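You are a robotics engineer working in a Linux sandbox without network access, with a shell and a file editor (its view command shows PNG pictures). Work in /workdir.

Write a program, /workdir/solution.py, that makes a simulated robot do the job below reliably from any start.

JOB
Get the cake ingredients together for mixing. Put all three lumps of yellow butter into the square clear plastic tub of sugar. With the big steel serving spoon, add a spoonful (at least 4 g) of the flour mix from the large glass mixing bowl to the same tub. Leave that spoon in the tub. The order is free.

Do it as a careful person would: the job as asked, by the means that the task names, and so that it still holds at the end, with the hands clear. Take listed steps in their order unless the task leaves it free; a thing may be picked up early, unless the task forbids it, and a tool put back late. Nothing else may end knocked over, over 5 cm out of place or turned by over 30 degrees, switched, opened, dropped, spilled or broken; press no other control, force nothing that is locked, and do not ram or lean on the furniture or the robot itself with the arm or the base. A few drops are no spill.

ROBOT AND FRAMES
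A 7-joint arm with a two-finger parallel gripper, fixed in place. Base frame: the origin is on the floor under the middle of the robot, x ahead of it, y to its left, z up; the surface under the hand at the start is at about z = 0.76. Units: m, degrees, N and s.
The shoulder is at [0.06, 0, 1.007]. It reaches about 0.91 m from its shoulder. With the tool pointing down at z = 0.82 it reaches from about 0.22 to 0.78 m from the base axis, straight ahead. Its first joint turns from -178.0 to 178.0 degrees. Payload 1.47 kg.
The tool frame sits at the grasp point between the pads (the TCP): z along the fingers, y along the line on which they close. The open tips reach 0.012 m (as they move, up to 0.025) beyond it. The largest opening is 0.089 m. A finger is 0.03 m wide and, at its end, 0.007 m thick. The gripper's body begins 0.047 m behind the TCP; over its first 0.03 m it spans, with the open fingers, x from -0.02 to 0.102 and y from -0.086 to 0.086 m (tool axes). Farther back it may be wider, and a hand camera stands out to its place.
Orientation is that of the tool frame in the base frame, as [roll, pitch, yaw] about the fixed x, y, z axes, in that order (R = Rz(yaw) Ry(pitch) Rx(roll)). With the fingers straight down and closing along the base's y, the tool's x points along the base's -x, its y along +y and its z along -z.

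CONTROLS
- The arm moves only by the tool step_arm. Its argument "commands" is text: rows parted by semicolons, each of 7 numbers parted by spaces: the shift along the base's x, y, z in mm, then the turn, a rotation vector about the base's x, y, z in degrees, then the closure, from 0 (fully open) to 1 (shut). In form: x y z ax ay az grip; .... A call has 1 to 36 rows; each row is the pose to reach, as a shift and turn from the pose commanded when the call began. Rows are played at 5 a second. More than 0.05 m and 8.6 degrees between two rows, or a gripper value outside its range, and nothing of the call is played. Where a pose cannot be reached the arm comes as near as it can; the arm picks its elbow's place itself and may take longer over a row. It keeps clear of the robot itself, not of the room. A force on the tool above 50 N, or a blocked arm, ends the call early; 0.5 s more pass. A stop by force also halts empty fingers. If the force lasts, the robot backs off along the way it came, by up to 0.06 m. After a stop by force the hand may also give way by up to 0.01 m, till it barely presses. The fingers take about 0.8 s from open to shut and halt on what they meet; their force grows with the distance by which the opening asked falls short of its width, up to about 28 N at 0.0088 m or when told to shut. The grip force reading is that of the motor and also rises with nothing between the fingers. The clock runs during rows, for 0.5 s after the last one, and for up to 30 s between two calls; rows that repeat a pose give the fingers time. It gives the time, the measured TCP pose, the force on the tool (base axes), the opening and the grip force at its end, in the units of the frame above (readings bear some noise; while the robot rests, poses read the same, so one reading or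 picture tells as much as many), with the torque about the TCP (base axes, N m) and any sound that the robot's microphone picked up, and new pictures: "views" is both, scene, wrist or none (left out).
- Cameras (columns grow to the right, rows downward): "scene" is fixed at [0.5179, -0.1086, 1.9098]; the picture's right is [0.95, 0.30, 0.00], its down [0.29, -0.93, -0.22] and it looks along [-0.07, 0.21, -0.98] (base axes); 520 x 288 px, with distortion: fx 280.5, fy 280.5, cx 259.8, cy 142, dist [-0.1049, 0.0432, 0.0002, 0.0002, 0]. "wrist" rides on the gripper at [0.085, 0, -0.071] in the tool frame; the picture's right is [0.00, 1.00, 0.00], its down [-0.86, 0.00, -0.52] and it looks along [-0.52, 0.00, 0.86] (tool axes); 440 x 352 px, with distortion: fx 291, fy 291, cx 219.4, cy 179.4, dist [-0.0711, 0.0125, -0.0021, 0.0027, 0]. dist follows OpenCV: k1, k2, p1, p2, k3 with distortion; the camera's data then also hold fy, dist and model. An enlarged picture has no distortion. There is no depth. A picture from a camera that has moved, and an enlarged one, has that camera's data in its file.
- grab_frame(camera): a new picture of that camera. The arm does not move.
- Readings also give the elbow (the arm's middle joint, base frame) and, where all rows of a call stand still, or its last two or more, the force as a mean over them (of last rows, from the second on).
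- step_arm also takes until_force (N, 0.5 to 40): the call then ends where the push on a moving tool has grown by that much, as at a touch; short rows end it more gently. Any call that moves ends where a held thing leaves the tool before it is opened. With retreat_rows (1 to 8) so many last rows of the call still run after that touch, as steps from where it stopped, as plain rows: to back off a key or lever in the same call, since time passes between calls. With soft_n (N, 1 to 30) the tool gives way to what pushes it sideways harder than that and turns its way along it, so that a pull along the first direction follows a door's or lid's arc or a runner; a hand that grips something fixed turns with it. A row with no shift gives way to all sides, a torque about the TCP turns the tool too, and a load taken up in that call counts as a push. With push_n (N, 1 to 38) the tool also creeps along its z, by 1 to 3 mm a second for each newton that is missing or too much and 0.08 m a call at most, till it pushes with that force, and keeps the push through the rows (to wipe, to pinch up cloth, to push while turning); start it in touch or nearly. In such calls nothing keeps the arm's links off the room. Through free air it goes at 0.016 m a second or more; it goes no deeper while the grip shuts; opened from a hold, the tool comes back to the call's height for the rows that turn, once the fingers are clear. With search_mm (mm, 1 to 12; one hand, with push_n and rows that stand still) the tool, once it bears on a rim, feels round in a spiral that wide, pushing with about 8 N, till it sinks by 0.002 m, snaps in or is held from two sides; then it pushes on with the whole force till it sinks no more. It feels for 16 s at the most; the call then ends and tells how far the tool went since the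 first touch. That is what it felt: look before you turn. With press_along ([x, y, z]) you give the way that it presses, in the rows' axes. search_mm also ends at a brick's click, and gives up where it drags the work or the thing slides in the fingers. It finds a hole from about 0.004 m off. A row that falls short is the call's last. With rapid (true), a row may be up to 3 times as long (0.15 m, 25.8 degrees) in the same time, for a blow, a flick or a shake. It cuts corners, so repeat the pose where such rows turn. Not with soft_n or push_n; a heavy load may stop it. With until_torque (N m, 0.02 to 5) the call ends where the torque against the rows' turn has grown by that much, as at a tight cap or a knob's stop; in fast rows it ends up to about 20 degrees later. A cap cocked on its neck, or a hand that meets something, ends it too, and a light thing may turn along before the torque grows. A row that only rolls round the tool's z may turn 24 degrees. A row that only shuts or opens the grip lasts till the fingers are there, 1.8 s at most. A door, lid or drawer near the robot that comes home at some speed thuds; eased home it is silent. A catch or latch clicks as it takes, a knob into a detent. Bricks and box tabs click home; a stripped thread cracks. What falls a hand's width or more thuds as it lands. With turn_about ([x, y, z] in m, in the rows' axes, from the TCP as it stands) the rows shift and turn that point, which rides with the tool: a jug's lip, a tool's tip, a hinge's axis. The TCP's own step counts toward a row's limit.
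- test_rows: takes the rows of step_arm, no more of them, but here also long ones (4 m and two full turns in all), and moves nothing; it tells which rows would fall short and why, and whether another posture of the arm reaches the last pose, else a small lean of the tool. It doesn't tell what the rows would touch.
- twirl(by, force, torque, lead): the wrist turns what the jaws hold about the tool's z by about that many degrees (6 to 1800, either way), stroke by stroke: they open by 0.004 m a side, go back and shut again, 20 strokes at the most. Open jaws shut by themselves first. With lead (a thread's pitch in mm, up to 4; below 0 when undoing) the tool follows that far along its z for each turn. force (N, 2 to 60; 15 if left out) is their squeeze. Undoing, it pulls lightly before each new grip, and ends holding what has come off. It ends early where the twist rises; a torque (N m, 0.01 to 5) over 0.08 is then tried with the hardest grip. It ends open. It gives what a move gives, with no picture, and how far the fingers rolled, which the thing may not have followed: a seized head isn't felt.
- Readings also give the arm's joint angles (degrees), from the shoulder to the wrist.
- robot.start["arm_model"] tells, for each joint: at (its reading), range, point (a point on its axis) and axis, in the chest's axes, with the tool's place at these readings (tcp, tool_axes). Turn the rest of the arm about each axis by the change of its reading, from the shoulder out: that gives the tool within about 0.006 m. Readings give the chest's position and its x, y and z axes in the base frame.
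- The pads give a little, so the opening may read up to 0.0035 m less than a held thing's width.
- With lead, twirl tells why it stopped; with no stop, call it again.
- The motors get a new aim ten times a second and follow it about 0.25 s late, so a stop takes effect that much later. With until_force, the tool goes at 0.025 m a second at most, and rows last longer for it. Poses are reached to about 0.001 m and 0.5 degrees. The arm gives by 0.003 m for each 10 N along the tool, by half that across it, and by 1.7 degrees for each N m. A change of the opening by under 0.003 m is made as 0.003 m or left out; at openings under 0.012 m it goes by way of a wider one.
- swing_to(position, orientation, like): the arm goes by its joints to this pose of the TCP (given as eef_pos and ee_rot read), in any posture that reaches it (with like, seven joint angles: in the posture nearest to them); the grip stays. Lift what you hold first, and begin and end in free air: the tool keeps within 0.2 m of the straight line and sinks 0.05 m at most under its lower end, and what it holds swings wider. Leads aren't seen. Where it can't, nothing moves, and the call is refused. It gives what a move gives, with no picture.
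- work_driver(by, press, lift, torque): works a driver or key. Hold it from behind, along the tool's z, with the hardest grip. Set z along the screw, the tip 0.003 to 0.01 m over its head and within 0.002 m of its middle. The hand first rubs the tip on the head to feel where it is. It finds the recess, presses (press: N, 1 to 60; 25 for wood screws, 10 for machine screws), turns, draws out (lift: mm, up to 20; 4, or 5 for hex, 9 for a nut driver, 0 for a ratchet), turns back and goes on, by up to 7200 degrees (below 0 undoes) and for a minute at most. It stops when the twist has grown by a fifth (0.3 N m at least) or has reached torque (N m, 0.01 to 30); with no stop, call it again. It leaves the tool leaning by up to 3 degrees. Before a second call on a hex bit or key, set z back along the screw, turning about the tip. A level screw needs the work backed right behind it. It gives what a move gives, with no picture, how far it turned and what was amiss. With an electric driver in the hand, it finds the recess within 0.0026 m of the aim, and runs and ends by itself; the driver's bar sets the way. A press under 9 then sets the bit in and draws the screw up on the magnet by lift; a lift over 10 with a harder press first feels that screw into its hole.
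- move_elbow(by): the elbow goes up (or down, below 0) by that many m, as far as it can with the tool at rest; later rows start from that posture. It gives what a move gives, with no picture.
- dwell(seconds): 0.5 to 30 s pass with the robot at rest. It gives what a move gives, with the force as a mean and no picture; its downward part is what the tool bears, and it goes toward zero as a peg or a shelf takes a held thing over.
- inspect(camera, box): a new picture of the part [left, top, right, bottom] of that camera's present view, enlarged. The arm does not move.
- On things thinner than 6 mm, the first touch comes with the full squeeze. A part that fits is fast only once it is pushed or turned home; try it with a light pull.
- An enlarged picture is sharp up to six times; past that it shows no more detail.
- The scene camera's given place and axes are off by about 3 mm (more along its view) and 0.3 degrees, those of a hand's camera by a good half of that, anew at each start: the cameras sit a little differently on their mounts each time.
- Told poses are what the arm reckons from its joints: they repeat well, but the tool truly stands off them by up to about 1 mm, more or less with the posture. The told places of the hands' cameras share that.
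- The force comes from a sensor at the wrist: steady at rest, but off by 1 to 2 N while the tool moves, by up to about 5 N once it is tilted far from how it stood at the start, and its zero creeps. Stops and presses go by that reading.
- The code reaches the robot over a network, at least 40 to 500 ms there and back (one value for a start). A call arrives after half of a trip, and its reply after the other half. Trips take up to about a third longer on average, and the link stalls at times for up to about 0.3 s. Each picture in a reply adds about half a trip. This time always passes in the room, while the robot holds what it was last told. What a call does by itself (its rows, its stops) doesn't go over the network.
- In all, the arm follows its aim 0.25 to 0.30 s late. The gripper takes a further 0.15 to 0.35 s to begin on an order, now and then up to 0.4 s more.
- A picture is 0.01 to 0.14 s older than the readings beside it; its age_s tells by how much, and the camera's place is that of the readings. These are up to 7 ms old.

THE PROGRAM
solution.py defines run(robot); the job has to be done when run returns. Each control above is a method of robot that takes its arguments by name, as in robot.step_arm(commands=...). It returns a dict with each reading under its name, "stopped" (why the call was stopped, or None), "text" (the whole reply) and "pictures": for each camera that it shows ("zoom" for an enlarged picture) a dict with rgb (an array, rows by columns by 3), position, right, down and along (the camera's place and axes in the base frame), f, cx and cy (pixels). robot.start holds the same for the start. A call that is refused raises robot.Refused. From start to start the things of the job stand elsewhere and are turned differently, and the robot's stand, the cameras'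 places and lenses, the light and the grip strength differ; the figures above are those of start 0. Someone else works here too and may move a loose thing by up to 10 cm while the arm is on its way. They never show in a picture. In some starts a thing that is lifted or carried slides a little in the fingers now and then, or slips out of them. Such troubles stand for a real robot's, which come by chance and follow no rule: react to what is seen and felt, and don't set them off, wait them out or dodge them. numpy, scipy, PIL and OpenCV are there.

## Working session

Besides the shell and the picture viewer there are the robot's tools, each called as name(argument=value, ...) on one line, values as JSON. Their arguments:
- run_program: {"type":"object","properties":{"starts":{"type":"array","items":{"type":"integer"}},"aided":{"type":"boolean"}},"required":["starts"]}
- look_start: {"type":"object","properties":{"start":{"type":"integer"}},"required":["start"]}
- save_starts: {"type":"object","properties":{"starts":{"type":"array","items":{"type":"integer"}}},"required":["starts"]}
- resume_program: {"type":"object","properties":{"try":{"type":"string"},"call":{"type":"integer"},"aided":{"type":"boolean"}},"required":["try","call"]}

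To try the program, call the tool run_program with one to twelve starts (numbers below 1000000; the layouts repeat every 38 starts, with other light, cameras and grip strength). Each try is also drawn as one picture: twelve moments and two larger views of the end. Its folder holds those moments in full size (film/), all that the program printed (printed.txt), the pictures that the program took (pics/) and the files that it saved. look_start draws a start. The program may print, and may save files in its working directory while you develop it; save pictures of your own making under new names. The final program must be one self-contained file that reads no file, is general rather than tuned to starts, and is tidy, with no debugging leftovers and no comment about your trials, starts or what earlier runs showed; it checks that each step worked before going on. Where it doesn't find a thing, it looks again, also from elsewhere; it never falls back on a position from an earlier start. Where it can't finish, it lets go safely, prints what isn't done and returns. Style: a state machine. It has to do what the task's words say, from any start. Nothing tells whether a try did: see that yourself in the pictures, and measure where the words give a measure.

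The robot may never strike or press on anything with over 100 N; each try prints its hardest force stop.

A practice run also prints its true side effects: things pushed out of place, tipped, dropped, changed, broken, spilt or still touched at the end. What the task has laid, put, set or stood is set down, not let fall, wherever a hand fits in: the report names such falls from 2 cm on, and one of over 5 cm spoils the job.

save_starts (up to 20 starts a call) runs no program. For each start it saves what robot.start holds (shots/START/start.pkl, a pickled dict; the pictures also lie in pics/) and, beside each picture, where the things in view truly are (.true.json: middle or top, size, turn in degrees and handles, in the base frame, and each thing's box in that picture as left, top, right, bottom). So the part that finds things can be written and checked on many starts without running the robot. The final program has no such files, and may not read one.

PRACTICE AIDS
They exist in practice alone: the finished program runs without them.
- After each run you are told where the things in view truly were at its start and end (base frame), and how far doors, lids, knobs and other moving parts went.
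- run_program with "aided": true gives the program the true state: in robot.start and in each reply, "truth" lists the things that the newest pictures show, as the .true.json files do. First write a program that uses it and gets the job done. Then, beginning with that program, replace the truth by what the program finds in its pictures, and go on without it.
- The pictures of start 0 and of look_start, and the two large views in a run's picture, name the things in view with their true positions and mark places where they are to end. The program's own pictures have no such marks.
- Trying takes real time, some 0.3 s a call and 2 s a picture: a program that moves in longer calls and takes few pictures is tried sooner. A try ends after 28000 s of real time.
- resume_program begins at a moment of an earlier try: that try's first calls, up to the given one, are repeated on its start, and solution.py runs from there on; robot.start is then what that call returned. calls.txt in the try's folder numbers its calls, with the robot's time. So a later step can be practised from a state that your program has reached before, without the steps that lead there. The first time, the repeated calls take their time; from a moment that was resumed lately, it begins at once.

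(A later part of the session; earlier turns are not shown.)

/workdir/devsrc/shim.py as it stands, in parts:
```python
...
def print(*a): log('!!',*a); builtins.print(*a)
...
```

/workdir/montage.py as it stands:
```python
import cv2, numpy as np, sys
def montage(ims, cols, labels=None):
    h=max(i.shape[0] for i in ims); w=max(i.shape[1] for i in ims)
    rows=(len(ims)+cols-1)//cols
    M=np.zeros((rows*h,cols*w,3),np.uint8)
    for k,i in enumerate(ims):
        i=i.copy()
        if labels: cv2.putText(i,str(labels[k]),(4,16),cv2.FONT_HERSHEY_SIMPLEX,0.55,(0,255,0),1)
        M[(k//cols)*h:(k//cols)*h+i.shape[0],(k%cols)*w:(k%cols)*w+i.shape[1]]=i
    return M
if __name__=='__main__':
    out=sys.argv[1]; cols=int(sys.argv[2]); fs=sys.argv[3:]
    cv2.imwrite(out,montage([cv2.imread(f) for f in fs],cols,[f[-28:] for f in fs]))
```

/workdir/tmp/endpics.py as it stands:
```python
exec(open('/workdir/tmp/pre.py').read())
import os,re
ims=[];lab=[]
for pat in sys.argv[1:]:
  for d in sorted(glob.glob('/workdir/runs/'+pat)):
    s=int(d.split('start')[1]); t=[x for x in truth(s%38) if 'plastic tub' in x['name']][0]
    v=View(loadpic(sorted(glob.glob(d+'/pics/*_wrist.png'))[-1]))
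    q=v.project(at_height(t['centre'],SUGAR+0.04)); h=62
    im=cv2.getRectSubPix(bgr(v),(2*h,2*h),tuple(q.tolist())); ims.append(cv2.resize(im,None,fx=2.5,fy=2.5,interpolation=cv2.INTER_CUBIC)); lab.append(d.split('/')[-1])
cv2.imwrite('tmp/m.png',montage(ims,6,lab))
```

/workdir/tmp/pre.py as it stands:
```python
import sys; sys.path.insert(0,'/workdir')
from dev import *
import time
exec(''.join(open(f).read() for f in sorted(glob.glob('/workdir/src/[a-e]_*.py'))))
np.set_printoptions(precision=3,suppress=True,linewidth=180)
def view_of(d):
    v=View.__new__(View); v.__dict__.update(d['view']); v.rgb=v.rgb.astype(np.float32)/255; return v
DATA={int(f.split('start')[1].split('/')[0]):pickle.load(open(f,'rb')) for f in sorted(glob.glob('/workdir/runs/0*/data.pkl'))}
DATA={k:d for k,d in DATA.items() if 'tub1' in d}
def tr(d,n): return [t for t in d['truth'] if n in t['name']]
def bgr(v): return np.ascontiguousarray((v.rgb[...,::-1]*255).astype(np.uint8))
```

View /workdir/tmp/m.png

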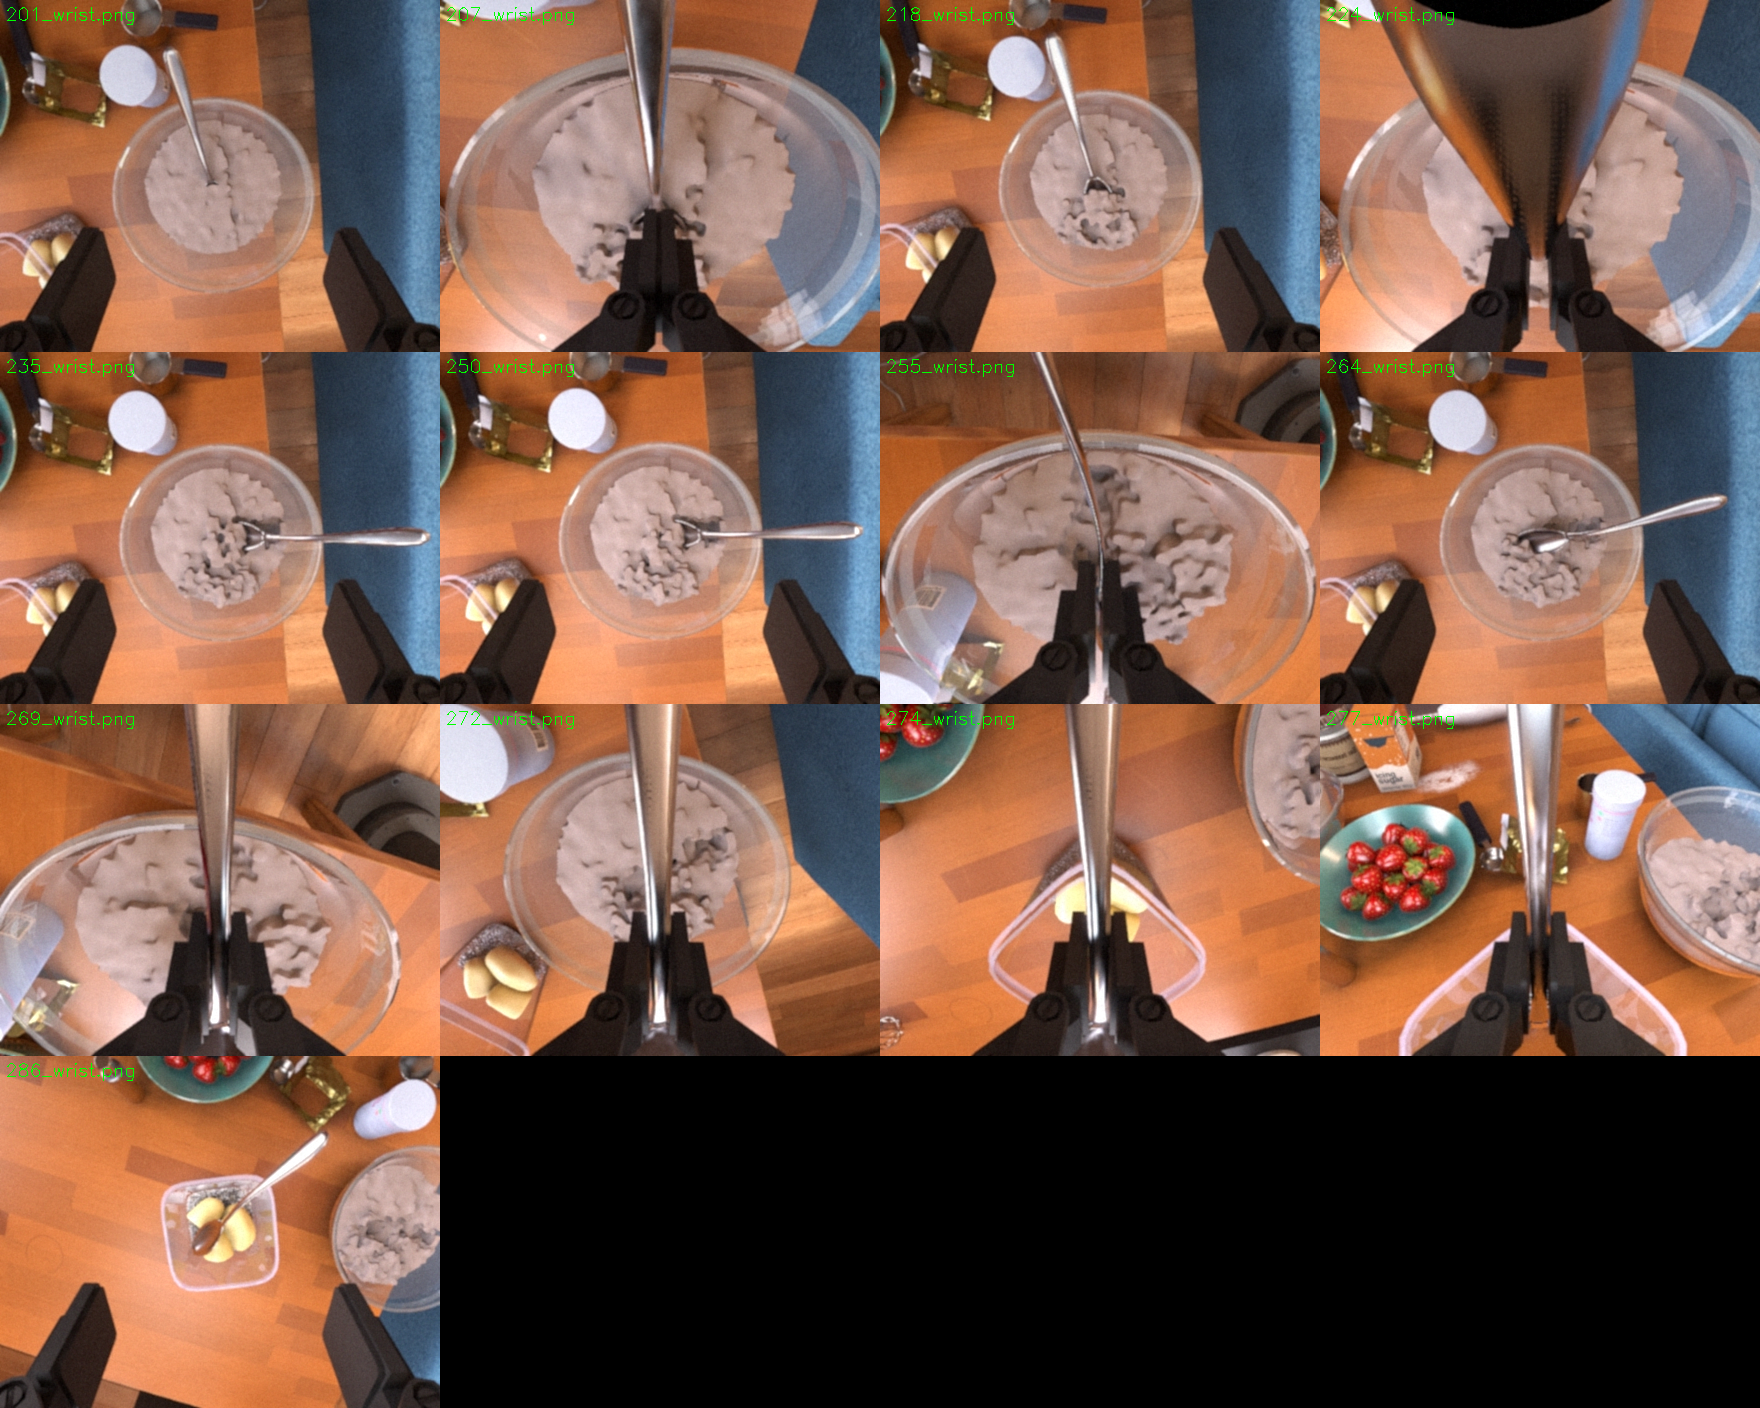

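```bash
cd /workdir && python tmp/endpics.py '065*' && cp tmp/m.png tmp/m1.png && python - <<'E'
import cv2,numpy as np
r='runs/065_start283/pics/'
a=[cv2.resize(cv2.imread(r+f'{n}_wrist.png')[232:352,160:280],None,fx=3.5,fy=3.5,interpolation=cv2.INTER_CUBIC) for n in (269,272,274)]
a.append(cv2.resize(cv2.imread(r+'286_wrist.png')[115:235,160:280],None,fx=3.5,fy=3.5,interpolation=cv2.INTER_CUBIC))
m=cv2.imread('tmp/m1.png'); top=np.hstack(a); top=np.pad(top,((0,0),(0,m.shape[1]-top.shape[1]),(0,0)))
cv2.imwrite('tmp/m.png',np.vstack([top,m]))
E
```

```text
(no output)
```

View /workdir/tmp/m.png

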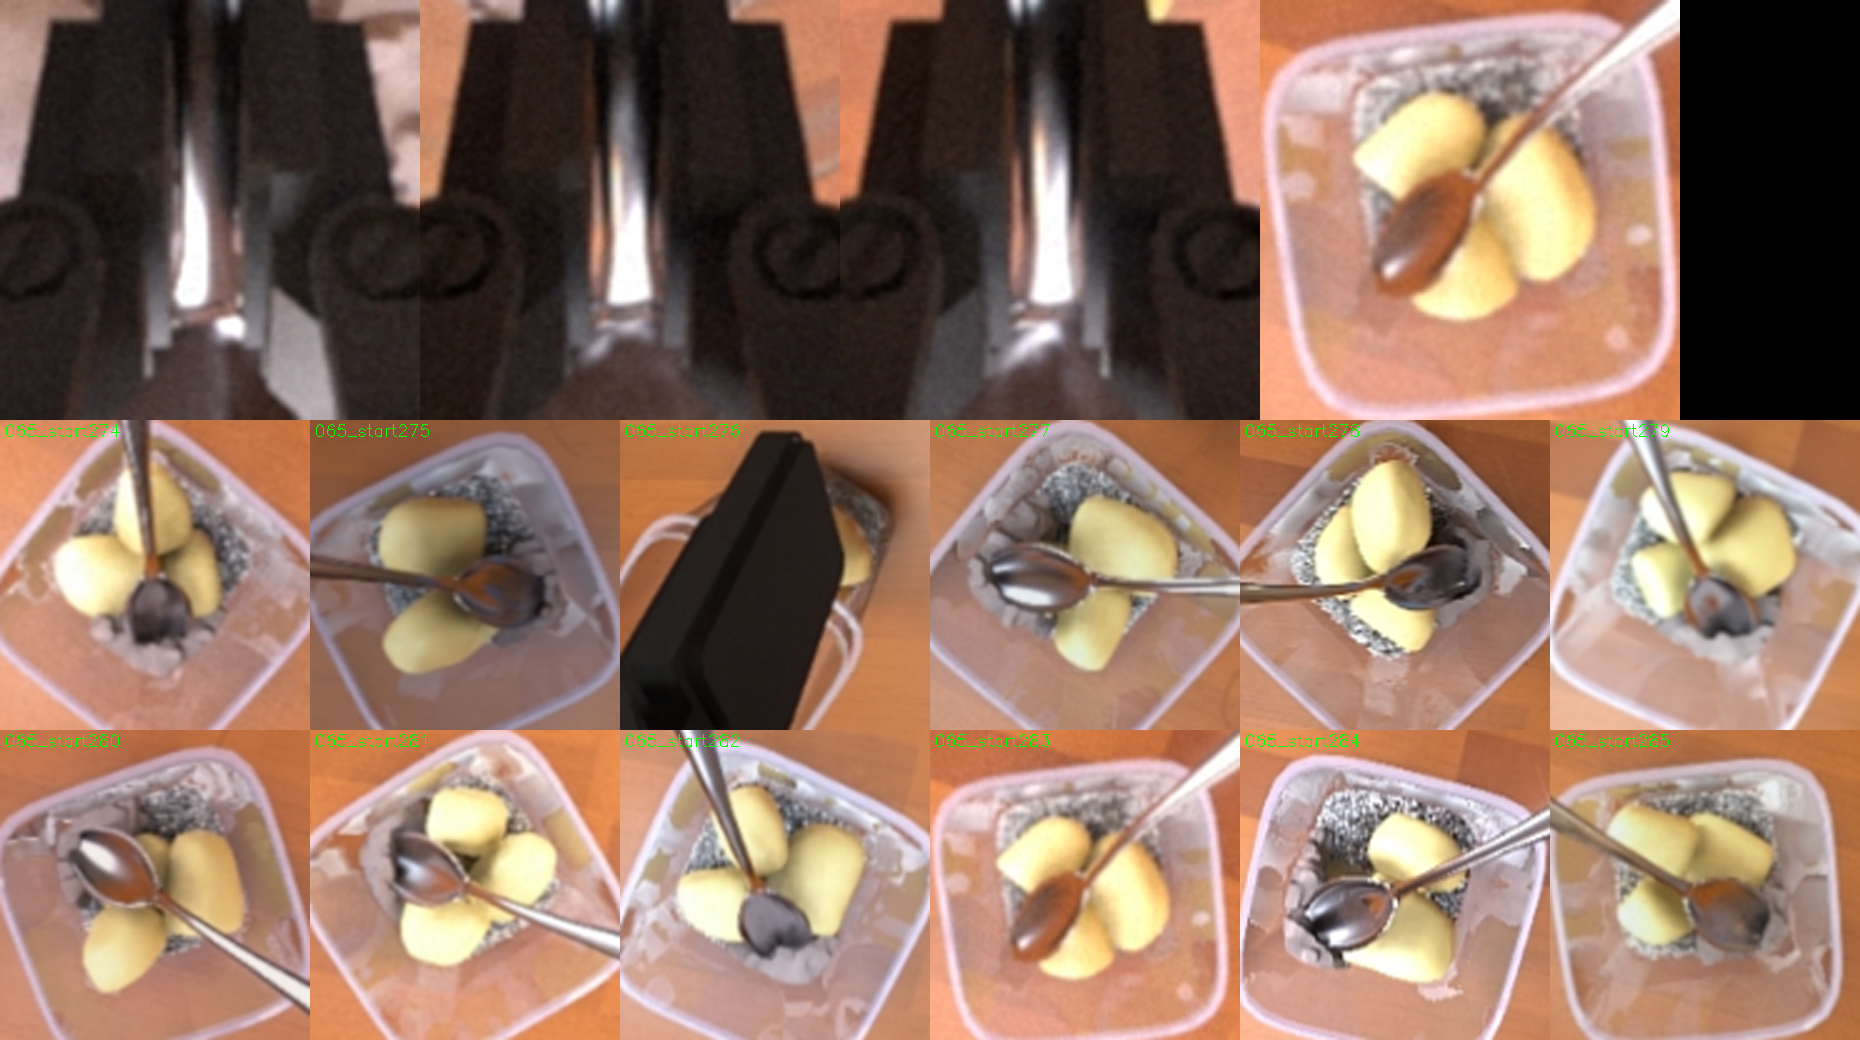

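run_program(starts=[276,283], aided=true)

```text
start 276: the program ran to its end; ended at 475 s after 215 calls; force stops 0; side effects: none; picture: runs/066_start276/film.png
truly, at the start (base frame, m): butter piece middle [0.529, 0.471, 0.784], turned 84.0 degrees; clear plastic tub middle [0.492, 0.192, 0.831], turned -125.0 degrees; butter piece middle [0.691, 0.305, 0.789], turned 103.0 degrees; butter piece middle [0.711, 0.5, 0.782], turned -33.0 degrees; steel serving spoon middle [0.752, -0.01, 0.833], turned -173.0 degrees; large glass mixing bowl middle [0.704, -0.017, 0.813], turned -90.0 degrees
truly, at the end (base frame, m): butter piece middle [0.475, 0.193, 0.792], turned -44.0 degrees; clear plastic tub middle [0.492, 0.191, 0.831], turned -125.0 degrees; butter piece middle [0.524, 0.204, 0.808], turned 95.0 degrees; butter piece middle [0.497, 0.164, 0.795], turned 21.0 degrees; steel serving spoon middle [0.496, 0.155, 0.875], turned 98.0 degrees; large glass mixing bowl middle [0.704, -0.017, 0.813], turned -90.0 degrees; salt mill plunger middle [0.768, 0.401, 0.878], slid to -0.0 (shut 0.0, open 0.016)
truly, parts that move: salt mill plunger slides from 0 (shut) to 16 (open) mm: -0 at the start, -0 to -0 on the way, -0 at the end
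grip_spoon: the fingers met something on their way round the handle
Done: the butter, a spoonful of flour and the spoon are in the tub.

start 283: the program ran to its end; ended at 410 s after 191 calls; force stops 0; side effects: none; picture: runs/066_start283/film.png
truly, at the start (base frame, m): butter piece middle [0.341, 0.314, 0.784], turned -88.0 degrees; clear plastic tub middle [0.579, 0.17, 0.831], turned -65.0 degrees; butter piece middle [0.553, 0.472, 0.789], turned -165.0 degrees; butter piece middle [0.656, 0.386, 0.782], turned 165.0 degrees; steel serving spoon middle [0.702, -0.06, 0.833], turned -173.0 degrees; large glass mixing bowl middle [0.654, -0.067, 0.813], turned -90.0 degrees
truly, at the end (base frame, m): butter piece middle [0.589, 0.199, 0.794], turned -97.0 degrees; clear plastic tub middle [0.578, 0.171, 0.831], turned -65.0 degrees; butter piece middle [0.579, 0.146, 0.797], turned 85.0 degrees; butter piece middle [0.547, 0.171, 0.811], turned -131.0 degrees; steel serving spoon middle [0.621, 0.156, 0.886], turned 159.0 degrees; large glass mixing bowl middle [0.654, -0.067, 0.813], turned -90.0 degrees; salt mill plunger middle [0.718, 0.35, 0.878], slid to -0.0 (shut 0.0, open 0.016); baking powder lid middle [0.794, 0.002, 0.857], turned -105.0 degrees; steel salt mill middle [0.718, 0.35, 0.812], turned -90.0 degrees; strawberry middle [0.776, 0.26, 0.781], turned 8.0 degrees; strawberry middle [0.797, 0.228, 0.78], turned -134.0 degrees; strawberry middle [0.817, 0.214, 0.788], turned -168.0 degrees; strawberry middle [0.794, 0.278, 0.784], turned 71.0 degrees; strawberry middle [0.807, 0.301, 0.797], turned -40.0 degrees; strawberry middle [0.814, 0.249, 0.784], turned -62.0 degrees; strawberry middle [0.78,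 0.304, 0.781], turned 33.0 degrees
truly, parts that move: salt mill plunger slides from 0 (shut) to 16 (open) mm: -0 at the start, -0 to -0 on the way, -0 at the end
Done: the butter, a spoonful of flour and the spoon are in the tub.
```

```bash
cd /workdir && for s in 276 283; do echo == $s; sed -n '/STATE size_up_spoon/,/STATE pour/p' runs/066_start$s/log.txt | sed -E 's/np.float64//g; s/T .*\| spoon/T spoon/; s/ q\[.*\]//' | cut -c1-200; done
```

```text
== 276
STATE size_up_spoon cpu 54.4
  164 step_arm t348.9 p[0.7269, -0.0157, 1.0648] rot[-180.0, -19.8, -1.1] F[0.4, 0.1, -0.4] gap 0.0888 sq 0.1 ask 0.0888 
  165 swing_to t350.3 p[0.7269, -0.015, 1.0649] rot[-180.0, -19.8, -1.1] F[0.3, 0.2, -0.4] gap 0.0888 sq 0.0 
  166 grab_frame wrist
     T spoon [0.752, -0.01, 0.833] y-173.0 t33
   -> (array([ 0.702, -0.018,  0.866]), Spoon(centre=array([ 0.751, -0.01 ,  0.834]), heading=(6.6429026216723575), tilt=(33.90376783355817)))
STATE grip_spoon cpu 55.1
  167 step_arm t353.8 p[0.7187, -0.0136, 0.8883] rot[-179.9, -27.9, 6.3] F[0.4, 0.0, -0.3] gap 0.03 sq 0.0 ask 0.0300 
  168 step_arm t356.8 p[0.7427, -0.0113, 0.8441] rot[-179.9, -27.8, 6.3] F[0.1, 0.1, -0.3] gap 0.03 sq 0.1 ask 0.0300 
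  169 step_arm t358.4 p[0.7428, -0.0117, 0.8445] rot[179.9, -28.1, 6.4] F[0.5, -0.5, 0.3] gap 0.0088 sq 24.2 ask 0.0000 
   -> SpoonHold(pitch=6)
STATE scoop cpu 55.2
  170 step_arm t362.4 p[0.7385, -0.0116, 0.8877] rot[179.9, 0.9, 6.4] F[0.4, -0.2, -1.1] gap 0.0088 sq 23.6 ask 0.0000 
  171 grab_frame wrist
     T spoon [0.741, -0.011, 0.876] y-173.0 t13
     H [ 3.   0.3 12.3] pitch 14 yaw 0 tilt 13 | believed [ 2.7  0.  13.7] SpoonHold(pitch=6)
   -> SpoonHold(pitch=(11.5))
STATE level_spoon cpu 55.4
  172 step_arm t369.9 p[0.6713, -0.1024, 0.9765] rot[179.9, 9.3, -80.5] F[0.1, 0.0, -1.2] gap 0.0088 sq 24.3 ask 0.0000 
  173 grab_frame wrist
     T spoon [0.672, -0.106, 0.95] y100.0 t62
     H [ 8.9  0.2 25.4] pitch 72 yaw 0 tilt 62 | believed [ 3.5  0.  15.1] SpoonHold(pitch=(11.5))
   -> SpoonHold(pitch=(11.5))
STATE refill cpu 56.1
  174 step_arm t374.6 p[0.7147, -0.1009, 0.95] rot[-179.9, -40.4, -81.7] F[0.0, 2.5, -0.2] gap 0.0084 sq 23.9 ask 0.0000 
  175 step_arm t377.2 p[0.7121, -0.0861, 0.9179] rot[-179.9, -40.3, -81.7] F[0.2, 0.1, -0.6] gap 0.0084 sq 24.1 ask 0.0000 stopped in row 7: the force on the tool changed by as much as was asked
  176 step_arm t378.7 p[0.7124, -0.0872, 0.9281] rot[179.8, -40.7, -81.5] F[0.5, 0.0, -1.2] gap 0.0084 sq 23.6 ask 0.0000 
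  177 step_arm t381.1 p[0.7072, -0.0555, 0.9182] rot[180.0, -22.7, -81.7] F[0.5, -0.5, -1.1] gap 0.0084 sq 23.9 ask 0.0000 
  178 step_arm t383.2 p[0.7084, -0.055, 0.8979] rot[180.0, -22.6, -81.7] F[0.2, 0.1, 0.2] gap 0.0084 sq 24.4 ask 0.0000 stopped in row 5: the force on the tool changed by as much as was asked
  179 step_arm t384.5 p[0.708, -0.0553, 0.8979] rot[180.0, -22.6, -81.7] F[0.4, -0.4, -0.3] gap 0.0304 sq 0.1 ask 0.0300 
  180 step_arm t386.8 p[0.7058, -0.0447, 0.9461] rot[-179.9, -22.6, -81.7] F[0.2, -0.3, -0.6] gap 0.0304 sq 0.1 ask 0.0300 
  181 step_arm t389.4 p[0.7058, -0.044, 1.036] rot[-180.0, -23.0, -81.6] F[0.5, -0.4, -0.7] gap 0.0304 sq 0.0 ask 0.0300 
   -> 
STATE size_up_spoon cpu 56.2
  182 step_arm t393.1 p[0.7229, -0.0193, 1.0649] rot[179.7, -20.3, -1.6] F[0.2, -0.2, -0.5] gap 0.0888 sq 0.1 ask 0.0888 
  183 grab_frame wrist
     T spoon [0.713, -0.097, 0.846] y98.0 t37
   -> (array([ 0.702, -0.018,  0.866]), Spoon(centre=array([ 0.71 , -0.094,  0.843]), heading=(277.7174244146706), tilt=(39.55632817927627)))
STATE grip_spoon cpu 57.3
  184 step_arm t398.7 p[0.7043, -0.0573, 0.8947] rot[-179.9, -33.8, -82.5] F[0.4, 0.0, -0.5] gap 0.0304 sq 0.1 ask 0.0300 
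  185 step_arm t401.7 p[0.7077, -0.0826, 0.8569] rot[-179.9, -33.7, -82.5] F[0.2, 0.5, -0.4] gap 0.0304 sq 0.0 ask 0.0300 stopped in row 9: the force on the tool changed by as much as was asked
!! grip_spoon: the fingers met something on their way round the handle
STATE recover cpu 57.3
  186 dwell t403.4 p[0.7077, -0.0825, 0.8568] rot[-179.9, -33.7, -82.5] F[0.27, 0.03, -0.19] M[0.0, 0.0, -0.03] gap 0.0304 sq 0.1 
  187 step_arm t404.8 p[0.7081, -0.0818, 0.8572] rot[-179.8, -33.7, -82.4] F[1.3, 1.2, -0.6] gap 0.0413 sq 0.0 ask 0.0414 
  188 step_arm t407.1 p[0.7072, -0.0829, 0.9272] rot[-179.8, -33.7, -82.5] F[0.2, -0.3, -0.3] gap 0.0413 sq 0.1 ask 0.0414 
   -> 
STATE survey cpu 57.4
  189 step_arm t411.8 p[0.2956, -0.3477, 1.1004] rot[-179.9, -10.2, -55.8] F[0.3, -0.3, -0.6] gap 0.0413 sq 0.0 ask 0.0414 
  190 swing_to t413.8 p[0.296, -0.3474, 1.1] rot[179.8, -10.0, -55.7] F[0.1, -0.3, -0.4] gap 0.0413 sq 0.1 
  191 grab_frame scene
     T spoon [0.712, -0.096, 0.846] y98.0 t37
  192 inspect scene
     T spoon [0.712, -0.096, 0.846] y98.0 t37
   -> (Tub(centre=array([0.495, 0.19 , 0.902]), yaw=(-35.354270513147725)), array([ 0.702, -0.018,  0.866]), None, 199)
STATE size_up_spoon cpu 59.6
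  193 step_arm t421.0 p[0.7238, -0.0181, 1.0653] rot[-179.7, -20.0, -1.8] F[0.0, 0.0, -0.3] gap 0.0888 sq 0.0 ask 0.0888 
  194 swing_to t422.4 p[0.7239, -0.0181, 1.0652] rot[-180.0, -20.1, -1.6] F[0.0, -0.1, -0.5] gap 0.0888 sq 0.1 
  195 grab_frame wrist
     T spoon [0.712, -0.096, 0.846] y98.0 t37
   -> (array([ 0.702, -0.018,  0.866]), Spoon(centre=array([ 0.709, -0.092,  0.842]), heading=(276.9724857945037), tilt=(38.83084784795226)))
STATE grip_spoon cpu 60.5
  196 step_arm t427.9 p[0.7041, -0.0557, 0.8937] rot[179.9, -32.7, -83.0] F[0.3, -0.3, -0.3] gap 0.03 sq 0.0 ask 0.0300 
  197 step_arm t431.0 p[0.7079, -0.0818, 0.8516] rot[180.0, -32.7, -82.9] F[0.7, 0.8, -0.2] gap 0.03 sq 0.2 ask 0.0300 
  198 step_arm t432.6 p[0.7078, -0.0825, 0.8516] rot[180.0, -32.7, -83.0] F[0.6, -0.6, 0.0] gap 0.0088 sq 23.7 ask 0.0000 
   -> SpoonHold(pitch=6)
STATE scoop cpu 60.6
  199 step_arm t437.0 p[0.7083, -0.0845, 0.888] rot[-180.0, 1.0, -83.1] F[0.4, -0.4, -1.1] gap 0.0088 sq 24.0 ask 0.0000 
  200 grab_frame wrist
     T spoon [0.709, -0.091, 0.877] y97.0 t7
     H [ 7.4  0.2 11.2] pitch 8 yaw 0 tilt 7 | believed [ 2.7  0.  13.7] SpoonHold(pitch=6)
   -> SpoonHold(pitch=(6.5))
STATE level_spoon cpu 60.9
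  201 step_arm t441.6 p[0.6715, -0.101, 0.9749] rot[-180.0, 4.7, -80.5] F[0.5, -0.3, -1.1] gap 0.0088 sq 24.1 ask 0.0000 
  202 grab_frame wrist
     T spoon [0.673, -0.106, 0.963] y100.0 t4
     H [ 6.4 -0.3 11.6] pitch 8 yaw 0 tilt 4 | believed [ 2.8  0.  13.8] SpoonHold(pitch=(6.5))
   -> SpoonHold(pitch=(6.5))
STATE carry_spoon cpu 61.4
  203 step_arm t446.5 p[0.5049, 0.1273, 0.9743] rot[179.9, 4.6, -80.5] F[0.0, 0.1, -1.2] gap 0.0088 sq 23.5 ask 0.0000 
  204 grab_frame wrist
     T spoon [0.506, 0.124, 0.962] y100.0 t6
     H [ 4.9  0.2 12.7] pitch 10 yaw 0 tilt 6 | believed [ 2.8  0.  13.8] SpoonHold(pitch=(6.5))
   -> (Tub(centre=array([0.491, 0.188, 0.902]), yaw=(-36.76360453325165)), SpoonHold(pitch=(7.5)))
STATE pour cpu 62.7
== 283
STATE size_up_spoon cpu 53.0
  169 step_arm t361.0 p[0.6805, -0.0759, 1.0651] rot[-180.0, -19.7, -7.1] F[-0.2, 0.0, -0.3] gap 0.0887 sq 0.0 ask 0.0888 
  170 swing_to t362.4 p[0.6802, -0.0761, 1.0655] rot[-180.0, -19.7, -7.1] F[-0.4, 0.3, -0.1] gap 0.0887 sq 0.0 
  171 grab_frame wrist
     T spoon [0.702, -0.06, 0.833] y-173.0 t33
   -> (array([ 0.652, -0.066,  0.866]), Spoon(centre=array([ 0.699, -0.057,  0.833]), heading=(6.34980616792839), tilt=(33.61279436749883)))
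STATE grip_spoon cpu 53.9
  172 step_arm t366.3 p[0.6671, -0.0598, 0.8875] rot[-179.9, -27.8, 6.4] F[-0.1, 0.0, -0.3] gap 0.0295 sq 0.0 ask 0.0300 
  173 step_arm t369.3 p[0.6908, -0.0576, 0.8436] rot[180.0, -27.9, 6.4] F[-0.3, 0.1, -0.1] gap 0.0295 sq 0.0 ask 0.0300 
  174 step_arm t370.9 p[0.6909, -0.0579, 0.8435] rot[179.9, -27.9, 6.5] F[0.4, -0.6, -0.1] gap 0.0087 sq 27.9 ask 0.0000 
   -> SpoonHold(pitch=6)
STATE scoop cpu 53.9
  175 step_arm t374.6 p[0.6863, -0.0583, 0.8875] rot[-180.0, 0.8, 6.4] F[0.1, 0.1, -1.1] gap 0.0087 sq 28.3 ask 0.0000 
  176 grab_frame wrist
     T spoon [0.691, -0.058, 0.874] y-173.0 t6
     H [ 4.9  0.6 14.2] pitch 7 yaw 1 tilt 6 | believed [ 2.7 -0.  13.7] SpoonHold(pitch=6)
   -> SpoonHold(pitch=(9.0))
STATE level_spoon cpu 54.2
  177 step_arm t379.8 p[0.688, -0.0896, 0.9751] rot[-179.9, 6.9, -19.7] F[-0.2, 0.2, -1.2] gap 0.0087 sq 28.0 ask 0.0000 
  178 grab_frame wrist
     T spoon [0.691, -0.091, 0.961] y160.0 t3
     H [ 5.1  0.5 14.3] pitch 10 yaw -0 tilt 3 | believed [ 3.1 -0.  14.5] SpoonHold(pitch=(9.0))
   -> SpoonHold(pitch=(8.5))
STATE carry_spoon cpu 54.7
  179 step_arm t384.4 p[0.639, 0.1463, 0.9744] rot[-179.8, 6.3, -19.6] F[-0.1, 0.1, -1.0] gap 0.0087 sq 27.5 ask 0.0000 
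  180 grab_frame wrist
     T spoon [0.642, 0.145, 0.961] y160.0 t3
     H [ 4.5  0.9 14.2] pitch 10 yaw -0 tilt 3 | believed [ 3.1 -0.  14.4] SpoonHold(pitch=(8.5))
   -> (Tub(centre=array([0.577, 0.172, 0.902]), yaw=(25.22420778169669)), SpoonHold(pitch=(8.0)))
STATE pour cpu 55.9
```

```bash
cd /workdir && echo "logs with scoop:"; grep -l 'STATE scoop' runs/0[3-6]*/log.txt | wc -l; echo "with refill:"; for f in $(grep -l 'STATE refill' runs/0[3-6]*/log.txt); do echo $f $(grep -E '^STATE (scoop|level_spoon|refill|carry_spoon)' $f | awk '{print $2}' | tr '\n' ' '); done; echo; for f in runs/0[4-6]*/log.txt; do grep -oE 'SpoonHold\(pitch=np.float64\([-0-9.]+\)' $f | grep -oE '\(-?[0-9.]+\)' | tr -d '()' | sort -n | tail -1; done | sort -n | awk '{printf "%s ", $1}'; echo; grep -h 'dwell' runs/064*/log.txt | head -20 | cut -c1-170; cat tmp/pre.py tmp/t_load2.py | head -60
```

```text
logs with scoop:
111
with refill:
runs/030_start125/log.txt scoop level_spoon refill scoop level_spoon carry_spoon
runs/031_start119/log.txt scoop refill scoop scoop level_spoon carry_spoon
runs/031_start125/log.txt scoop refill scoop level_spoon carry_spoon
runs/031_start31/log.txt scoop refill scoop level_spoon carry_spoon
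runs/031_start37/log.txt scoop refill scoop level_spoon carry_spoon
runs/033_start139/log.txt scoop level_spoon refill scoop level_spoon carry_spoon
runs/062_start246/log.txt scoop level_spoon refill scoop level_spoon carry_spoon
runs/063_start259/log.txt scoop level_spoon refill scoop level_spoon carry_spoon
runs/066_start276/log.txt scoop level_spoon refill scoop level_spoon carry_spoon

2.0 2.5 3.5 5.0 5.0 6.5 7.5 7.5 8.0 8.0 8.0 8.5 8.5 9.0 9.0 9.0 9.0 9.0 9.5 9.5 10.0 10.0 10.0 10.5 10.5 10.5 10.5 11.0 11.0 11.5 12.0 12.0 12.0 12.0 12.0 12.5 12.5 12.5 13.0 13.0 13.5 16.5 26.5 30.5 
  183 dwell t420.0 p[0.6856, 0.1575, 0.9655] rot[179.8, -47.1, 67.6] F[0.22, 0.41, -0.21] M[-0.07, 0.03, 0.0] gap 0.0084 sq 27.7 q[-27, 26, 36, 102, 42, 42, -92] 
  174 dwell t411.1 p[0.4604, 0.004, 0.9636] rot[179.5, -52.7, -116.5] F[0.12, -0.11, -0.91] M[-0.04, 0.03, 0.01] gap 0.0085 sq 27.9 q[11, 16, 11, 105, -35, 102, 146] 
  27 dwell t69.8 p[0.3115, 0.5019, 1.0502] rot[-179.6, 30.0, -0.1] F[-0.07, 1.03, -0.83] M[-0.12, 0.06, 0.07] gap 0.0793 sq 0.2 q[51, 34, 3, 58, 23, 105, 56] 
  165 dwell t375.0 p[0.3102, 0.5025, 1.0496] rot[-179.8, 14.8, -27.1] F[0.05, 0.65, -0.54] M[-0.08, 0.02, 0.03] gap 0.0808 sq 0.1 q[55, 17, 3, 82, 14, 82, 83] 
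  221 dwell t512.7 p[0.4496, 0.0988, 0.9655] rot[179.7, -49.9, -68.9] F[0.49, -0.51, -0.9] M[0.02, 0.01, -0.02] gap 0.0088 sq 25.3 q[-6, -4, 44, 130, -46, 77, 127] 
  173 dwell t383.7 p[0.2115, -0.6428, 0.9645] rot[-179.9, -49.1, -144.7] F[0.22, 0.06, -0.46] M[0.0, 0.02, 0.0] gap 0.0092 sq 27.7 q[-39, 36, -33, 86, -36, 58, 98] 
  171 dwell t358.0 p[0.6041, 0.1544, 0.9655] rot[180.0, -48.0, -27.4] F[0.08, -0.33, -0.53] M[0.01, 0.03, 0.05] gap 0.0088 sq 27.7 q[39, 5, -14, 123, -66, 39, 102] 
  106 dwell t215.5 p[0.5074, 0.3848, 0.7997] rot[-180.0, 14.9, 84.2] F[-0.39, -0.31, -0.49] M[0.04, -0.06, 0.02] gap 0.0388 sq 4.1 q[34, 44, 14, 81, -21, 69, -29] 
  184 dwell t388.2 p[0.5759, 0.2394, 0.9643] rot[180.0, -50.1, 45.7] F[0.39, 0.55, -0.3] M[-0.07, 0.05, -0.01] gap 0.0084 sq 27.7 q[-2, 2, 29, 129, 86, 14, -100] 
  84 dwell t185.6 p[0.5627, 0.4133, 1.0492] rot[-179.8, -0.1, 28.0] F[-0.01, 0.08, -0.23] M[-0.02, 0.01, -0.02] gap 0.0621 sq 0.1 q[39, 44, 0, 39, 0, 96, 12] 
  197 dwell t437.1 p[0.5175, 0.1961, 0.9624] rot[-179.8, -56.7, 9.9] F[0.47, 0.01, -1.56] M[0.03, -0.07, -0.01] gap 0.0085 sq 28.1 q[11, -10, 9, 140, -128, 10, 136] 
  175 dwell t359.2 p[0.5545, 0.0798, 0.9635] rot[-179.9, -53.2, -94.5] F[0.28, -0.83, -1.18] M[0.01, 0.08, -0.04] gap 0.0088 sq 27.6 q[34, 26, -7, 92, -40, 95, 131] 
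  183 dwell t409.0 p[0.4576, 0.1835, 0.9654] rot[-179.7, -48.0, 120.8] F[0.26, 0.1, 0.31] M[-0.1, -0.04, 0.03] gap 0.0088 sq 25.6 q[-24, 10, 29, 114, 38, 83, -129] 
  165 dwell t373.2 p[0.5334, 0.1805, 0.9623] rot[-179.6, -56.8, -91.4] F[-0.2, -0.44, -0.59] M[0.03, 0.01, 0.0] gap 0.0083 sq 27.9 q[46, 35, -8, 80, -38, 104, 133] 
  173 dwell t394.8 p[0.5044, 0.076, 0.9641] rot[179.6, -49.7, -102.3] F[0.75, 0.21, -1.38] M[-0.13, 0.1, -0.12] gap 0.0088 sq 27.0 q[27, 20, 2, 98, -36, 98, 139] 
  175 dwell t365.6 p[0.548, -0.0138, 0.9643] rot[180.0, -50.9, 26.8] F[-0.1, -0.05, -1.51] M[0.05, -0.11, 0.0] gap 0.0087 sq 28.1 q[-14, -12, 8, 144, 86, 26, -106] 
import sys; sys.path.insert(0,'/workdir')
from dev import *
import time
exec(''.join(open(f).read() for f in sorted(glob.glob('/workdir/src/[a-e]_*.py'))))
np.set_printoptions(precision=3,suppress=True,linewidth=180)
def view_of(d):
    v=View.__new__(View); v.__dict__.update(d['view']); v.rgb=v.rgb.astype(np.float32)/255; return v
DATA={int(f.split('start')[1].split('/')[0]):pickle.load(open(f,'rb')) for f in sorted(glob.glob('/workdir/runs/0*/data.pkl'))}
DATA={k:d for k,d in DATA.items() if 'tub1' in d}
def tr(d,n): return [t for t in d['truth'] if n in t['name']]
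def bgr(v): return np.ascontiguousarray((v.rgb[...,::-1]*255).astype(np.uint8))
exec(open('/workdir/tmp/t_load.py').read().split('for r in')[0])
import inspect
src=open('/workdir/src/d_find.py').read(); i=src.index('def find_load'); j=src.index('def shows_handle')
exec(src[i:j].replace('find_load','dark').replace('return best if darkening(best) > least else None','return darkening(best)'))
R=[];N=[]
for r in sorted(glob.glob('runs/05[479]_start*')+glob.glob('runs/06[123]_start*')):
    fs=sorted(glob.glob(r+'/pics/*wrist.png'))[-5:-1]; out=[]
    for f in fs:
        p=loadpic(f)
        out.append([dark(v,pose_of(v),SpoonHold(6.0)) for v in (View({**p,'cy':p['cy']-d}) for d in (0,1.8))])
    R.append(out); N.append(r)
R=np.array(R); print(len(R))
for k,n in enumerate(('scoop','level','carry','poured')): print(n,np.percentile(R[:,k],[0,3,10,50,90,100],axis=0).T.round(2).tolist())
for i in np.argsort(R[:,:3,0].min(1))[:8]: print(N[i],R[i].round(2).tolist())
```

```bash
cd /workdir && ls shots | head -50 | tr '\n' ' '; python - <<'E'
import json,glob
f=glob.glob('shots/*/pics/*scene.true.json')[0]
d=json.load(open(f))
d=d if isinstance(d,list) else d.get('things',d)
for t in d:
    if any(w in t['name'] for w in('spoon','bowl','plastic tub')): print(t)
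E
grep -n -i -E 'gram|[0-9] g\b' -r runs/*/printed.txt runs/*/log.txt 2>/dev/null | head -5; head -40 exp5.py exp6.py | cut -c1-160
```

```text
0 1 10 11 12 13 14 15 16 17 18 19 2 20 21 22 23 24 25 26 27 28 29 3 30 31 32 33 34 35 36 37 38 39 4 5 6 7 8 9 {'name': 'clear plastic tub', 'centre': [0.555, 0.093, 0.831], 'size': [0.121, 0.121, 0.142], 'yaw': 40.0, 'tilt': 0, 'foot_top_z': [0.76, 0.902], 'box': [229, 153, 282, 207]}
{'name': 'steel serving spoon', 'centre': [0.702, -0.11, 0.833], 'size': [0.245, 0.04, 0.013], 'yaw': -173.0, 'tilt': 33, 'foot_top_z': [0.759, 0.907], 'box': [160, 200, 183, 249]}
{'name': 'large glass mixing bowl', 'centre': [0.654, -0.117, 0.813], 'size': [0.217, 0.212, 0.106], 'yaw': -90.0, 'tilt': 0, 'foot_top_z': [0.76, 0.866], 'box': [139, 159, 214, 234]}
runs/018_start10/printed.txt:1:Done: the butter, about 13 g of flour and the spoon are in the tub.
runs/018_start3/printed.txt:2:Done: the butter, about 34 g of flour and the spoon are in the tub.
runs/018_start6/printed.txt:1:Done: the butter, about 22 g of flour and the spoon are in the tub.
runs/018_start9/printed.txt:4:Done: the butter, about 34 g of flour and the spoon are in the tub.
runs/019_start11/printed.txt:1:Done: the butter, about 10 g of flour and the spoon are in the tub.
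==> exp5.py <==
def run(robot):
    a=Arm(robot); st=robot.start; sc=st['pictures']['scene']
    s=thing(st,'spoon')[0]; tub=thing(st,'tub')[0]['centre']
    off={0.564:0.03,0.496:0.015,0.555:0.0}[tub[0]]
    c=np.array(s['centre']); yaw=s['yaw']+180; t=s['tilt']
    u=U(yaw,t); G=c+u*off; lean=30
    R=toolo(yaw,lean)
    a.last=robot.swing_to(position=[0.6,-0.06,1.12],orientation=eul(toolo(yaw,0)),like=[0,10,0,90,0,80,0])
    if off==0.03:
        for k,(Rv,d) in enumerate([(toolo(yaw,45),0.28),(toolo(yaw+90,-25),0.25),(toolo(yaw-90,-20),0.25)]):
            al=Rv@[-0.5165,0,0.8563]; tgt=c+u*0.035
            r=a.go(tgt-al*d-Rv@[0.085,0,-0.071],Rv,views='wrist'); brief(r)
            z=zoomq(robot,r['pictures']['wrist'],tgt,0.11,'wrist')
            pickle.dump((z['pictures']['zoom'],c,u),open('sp%d.pkl'%k,'wb'))
            a.go([0.6,-0.06,1.1],toolo(yaw,0))
    a.grip=0.65
    r=a.go(G-R[:,2]*0.07,R,views='wrist')
    r=a.go(G-R[:,2]*0.012,R,step=0.01,until_force=4); brief(r)
    r=a.hand(1.0,views='wrist'); print(off,'closed',r['finger_gap'],r['grasp_force'],spoon_truth(r))
    g=a.p.copy(); RW=toolo(yaw,lean-30)
    for k in (1,2,3):
        r=a.go(g+np.array([0.01,0,0.014])*k,toolo(yaw,lean-10*k),step=0.003,turn=1.5); brief(r); print(spoon_truth(r))
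    r=a.go(a.p+[0,0,0.05],RW,step=0.008,views='wrist'); print(spoon_truth(r))
    for i in range(3): r=robot.dwell(seconds=6); print('load',r['time'],r['mean force'],r['moment'],r['finger_gap'],spoon_truth(r))
    h=a.p-U(yaw,0)*(0.09+off)
    r=a.go(h+U(yaw+90,0)*(0.09+off),toolo(yaw+90,lean-30),step=0.008,turn=3); print(spoon_truth(r))
    zoomq(robot,sc,h,0.1)

==> exp6.py <==
def run(robot):
    a=Arm(robot); a.grip=0.25
    def b(r): return [(t['centre'],t['yaw'],t['tilt']) for t in thing(r,'butter piece') if t['centre'][0]<0.55]
    print(a.p,b(a.last))
    for z in (0.84,0.825,0.81,0.794):
        r=a.go([0.437,0.208,z],a.R,step=0.015); print(z,b(r),r['ft_force'])
    for w in (0.045,0.040,0.036,0.033,0.030,0.027,0.0):
        r=a.hand(1-w/0.0888); print(w,r['finger_gap'],r['grasp_force'],b(r))
    r=a.go(a.p+[0,0,0.1],a.R,views='wrist'); print(r['finger_gap'],r['grasp_force'],b(r))
    r=robot.dwell(seconds=10);  print(r['finger_gap'],r['grasp_force'],b(r))
    r=a.go(a.p-[0,0,0.099],a.R,step=0.02); r=a.hand(0.3); r=a.go(a.p+[0,0,0.1],a.R,views='wrist'); print(b(r))
```

```bash
cd /workdir && cat tmp/t_load.py | head -20; cat > tmp/t_crops.py <<'E'
exec(open('/workdir/tmp/t_load.py').read().split('for r in')[0])
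rows=[]
for r in sorted(glob.glob('runs/06[345]_start*'))[::2][:18]:
    fs=sorted(glob.glob(r+'/pics/*wrist.png'))[-5:-1]
    ims=[cv2.resize(cv2.imread(f)[272:352,195:245],None,fx=2,fy=2,interpolation=cv2.INTER_CUBIC) for f in fs]
    cv2.putText(ims[0],r[-3:],(2,14),0,0.5,(0,255,0),1)
    rows.append(np.vstack(ims))
cv2.imwrite('tmp/m.png',np.hstack(rows))
E
python tmp/t_crops.py
```

```text
exec(open('/workdir/tmp/pre.py').read())
import re
# wrist pictures with the spoon held: the tool pose follows from the camera's
def pose_of(v):
    right,down,along=v.axes.T; c,s=np.cos(np.radians(CAMERA_PITCH)),np.sin(np.radians(CAMERA_PITCH))
    x=-c*down-s*along; z=-s*down+c*along; A=np.column_stack([x,right,z])
    return Pose.of(v.eye-A@CAMERA_ON_TOOL,A)
for r in sorted(glob.glob('runs/06[23]_start*')):
    fs=sorted(glob.glob(r+'/pics/*wrist.png'))[-5:-1]; out=[]
    for f in fs:
        p=loadpic(f); o=[]
        for d in (0,1.8):
            v=View({**p,'cy':p['cy']-d}); h=find_load(v,pose_of(v),SpoonHold(6.0)); o.append('-' if h is None else '%.1f'%h.pitch)
        out.append('/'.join(o))
    print(r[5:],out)
```

View /workdir/tmp/m.png

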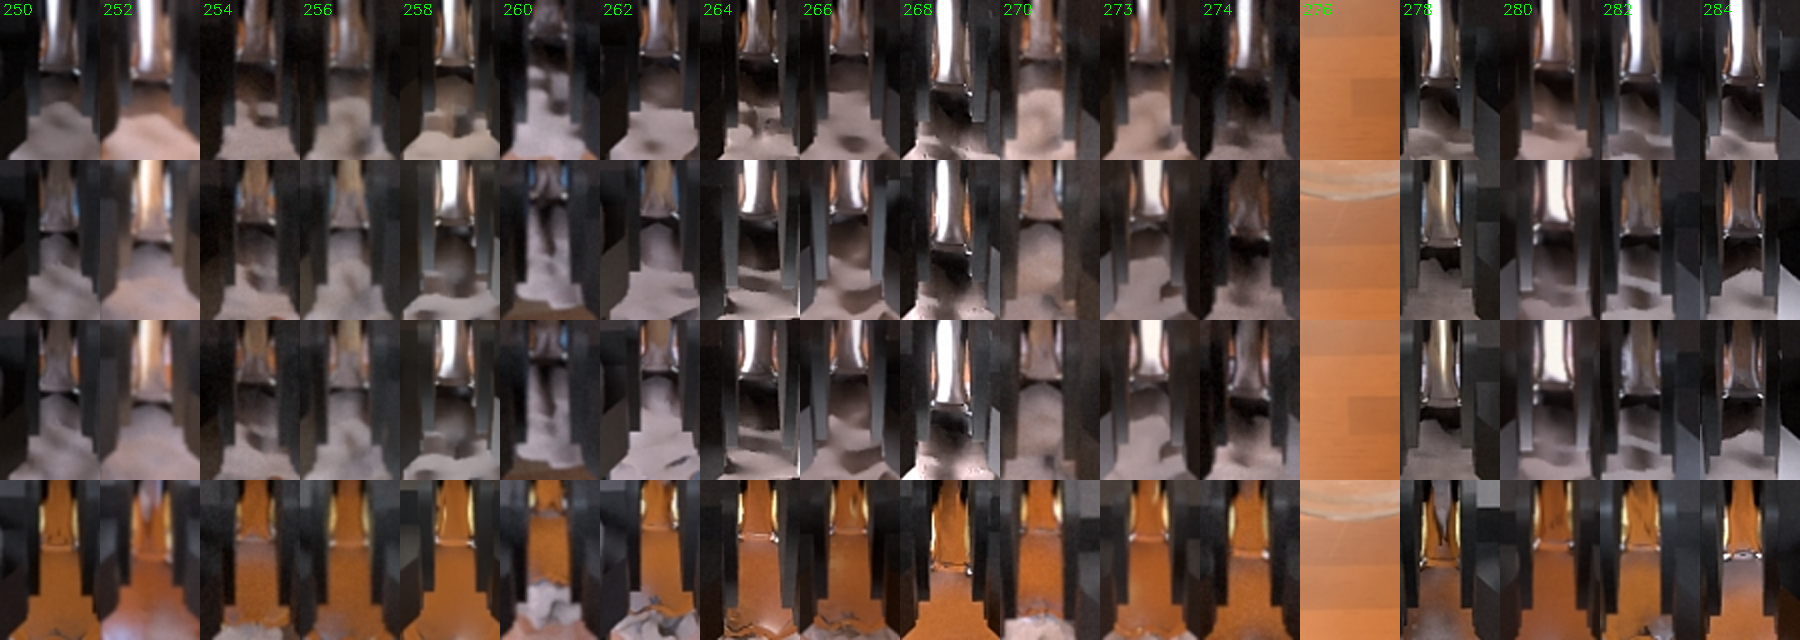

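```bash
cd /workdir && cp -r src tmp/src_065 && cat tmp/t_plans.py | head -40; cat dev.py | head -60
```

```text
exec(open('/workdir/tmp/pre.py').read())
from multiprocessing import Pool
old={}; exec(''.join(open(f).read() for f in sorted(glob.glob('src/[a-d]_*.py')))+open('tmp/e_plan_old.py').read(),old)
model=Kinematics(pickle.load(open('shots/5/start.pkl','rb')))
S=pickle.load(open('tmp/set.pkl','rb')); jobs={}; scene=None; prev=None
for o in S:
    if o['kind']=='grab_frame scene': scene=o['f']
    if o['state']=='size_up_lump': prev=o['f']
    if o['state']=='grip_lump':
        l=eval(o['lump']); jobs[(o['layout'],round(l.centre[0]/0.02),round(l.centre[1]/0.02))]=(scene,prev,o['lump'],o['layout'])
def one(j):
    sc,w,l,k=j; l=eval(l); T=truth(k); t=[x for x in T if 'plastic tub' in x['name']][0]; tub=Tub(at_height(t['centre'],TUB_RIM),t['yaw'])
    bowl=np.array([x for x in T if 'glass mixing' in x['name']][0]['centre']); views=[View(loadpic(sc)),View(loadpic(w))]; r=[w[5:17],l.centre.round(2).tolist()]
    for fn in (old['plan_lump_grip'],plan_lump_grip):
        try:
            g=fn(model,l,views,tub,bowl); r.append((round(wrap(g.pose.heading-model.azimuth(l.centre))),round(g.pose.lean),round(float(g.width),3),round(float(tub.clearance(g.pose.to_base(wrist_points())).min()),3)))
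        except Exception as e: r.append(str(e))
    return r
if __name__=='__main__':
    with Pool(2) as p: R=p.map(one,list(jobs.values()))
    print(len(R))
    for r in R:
        if r[2]!=r[3]: print(r)
import json, glob, numpy as np, cv2, pickle
from montage import montage
def loadpic(path):
    d=json.load(open(path[:-4]+'.json'))
    d={k:(np.array(v,float) if isinstance(v,list) else v) for k,v in d.items()}
    d['rgb']=cv2.imread(path)[...,::-1].copy(); return d
def start(s): return pickle.load(open(f'/workdir/shots/{s}/start.pkl','rb'))
def truth(s,cam='scene'): return json.load(open(f'/workdir/shots/{s}/pics/000_{cam}.true.json'))['things']
```

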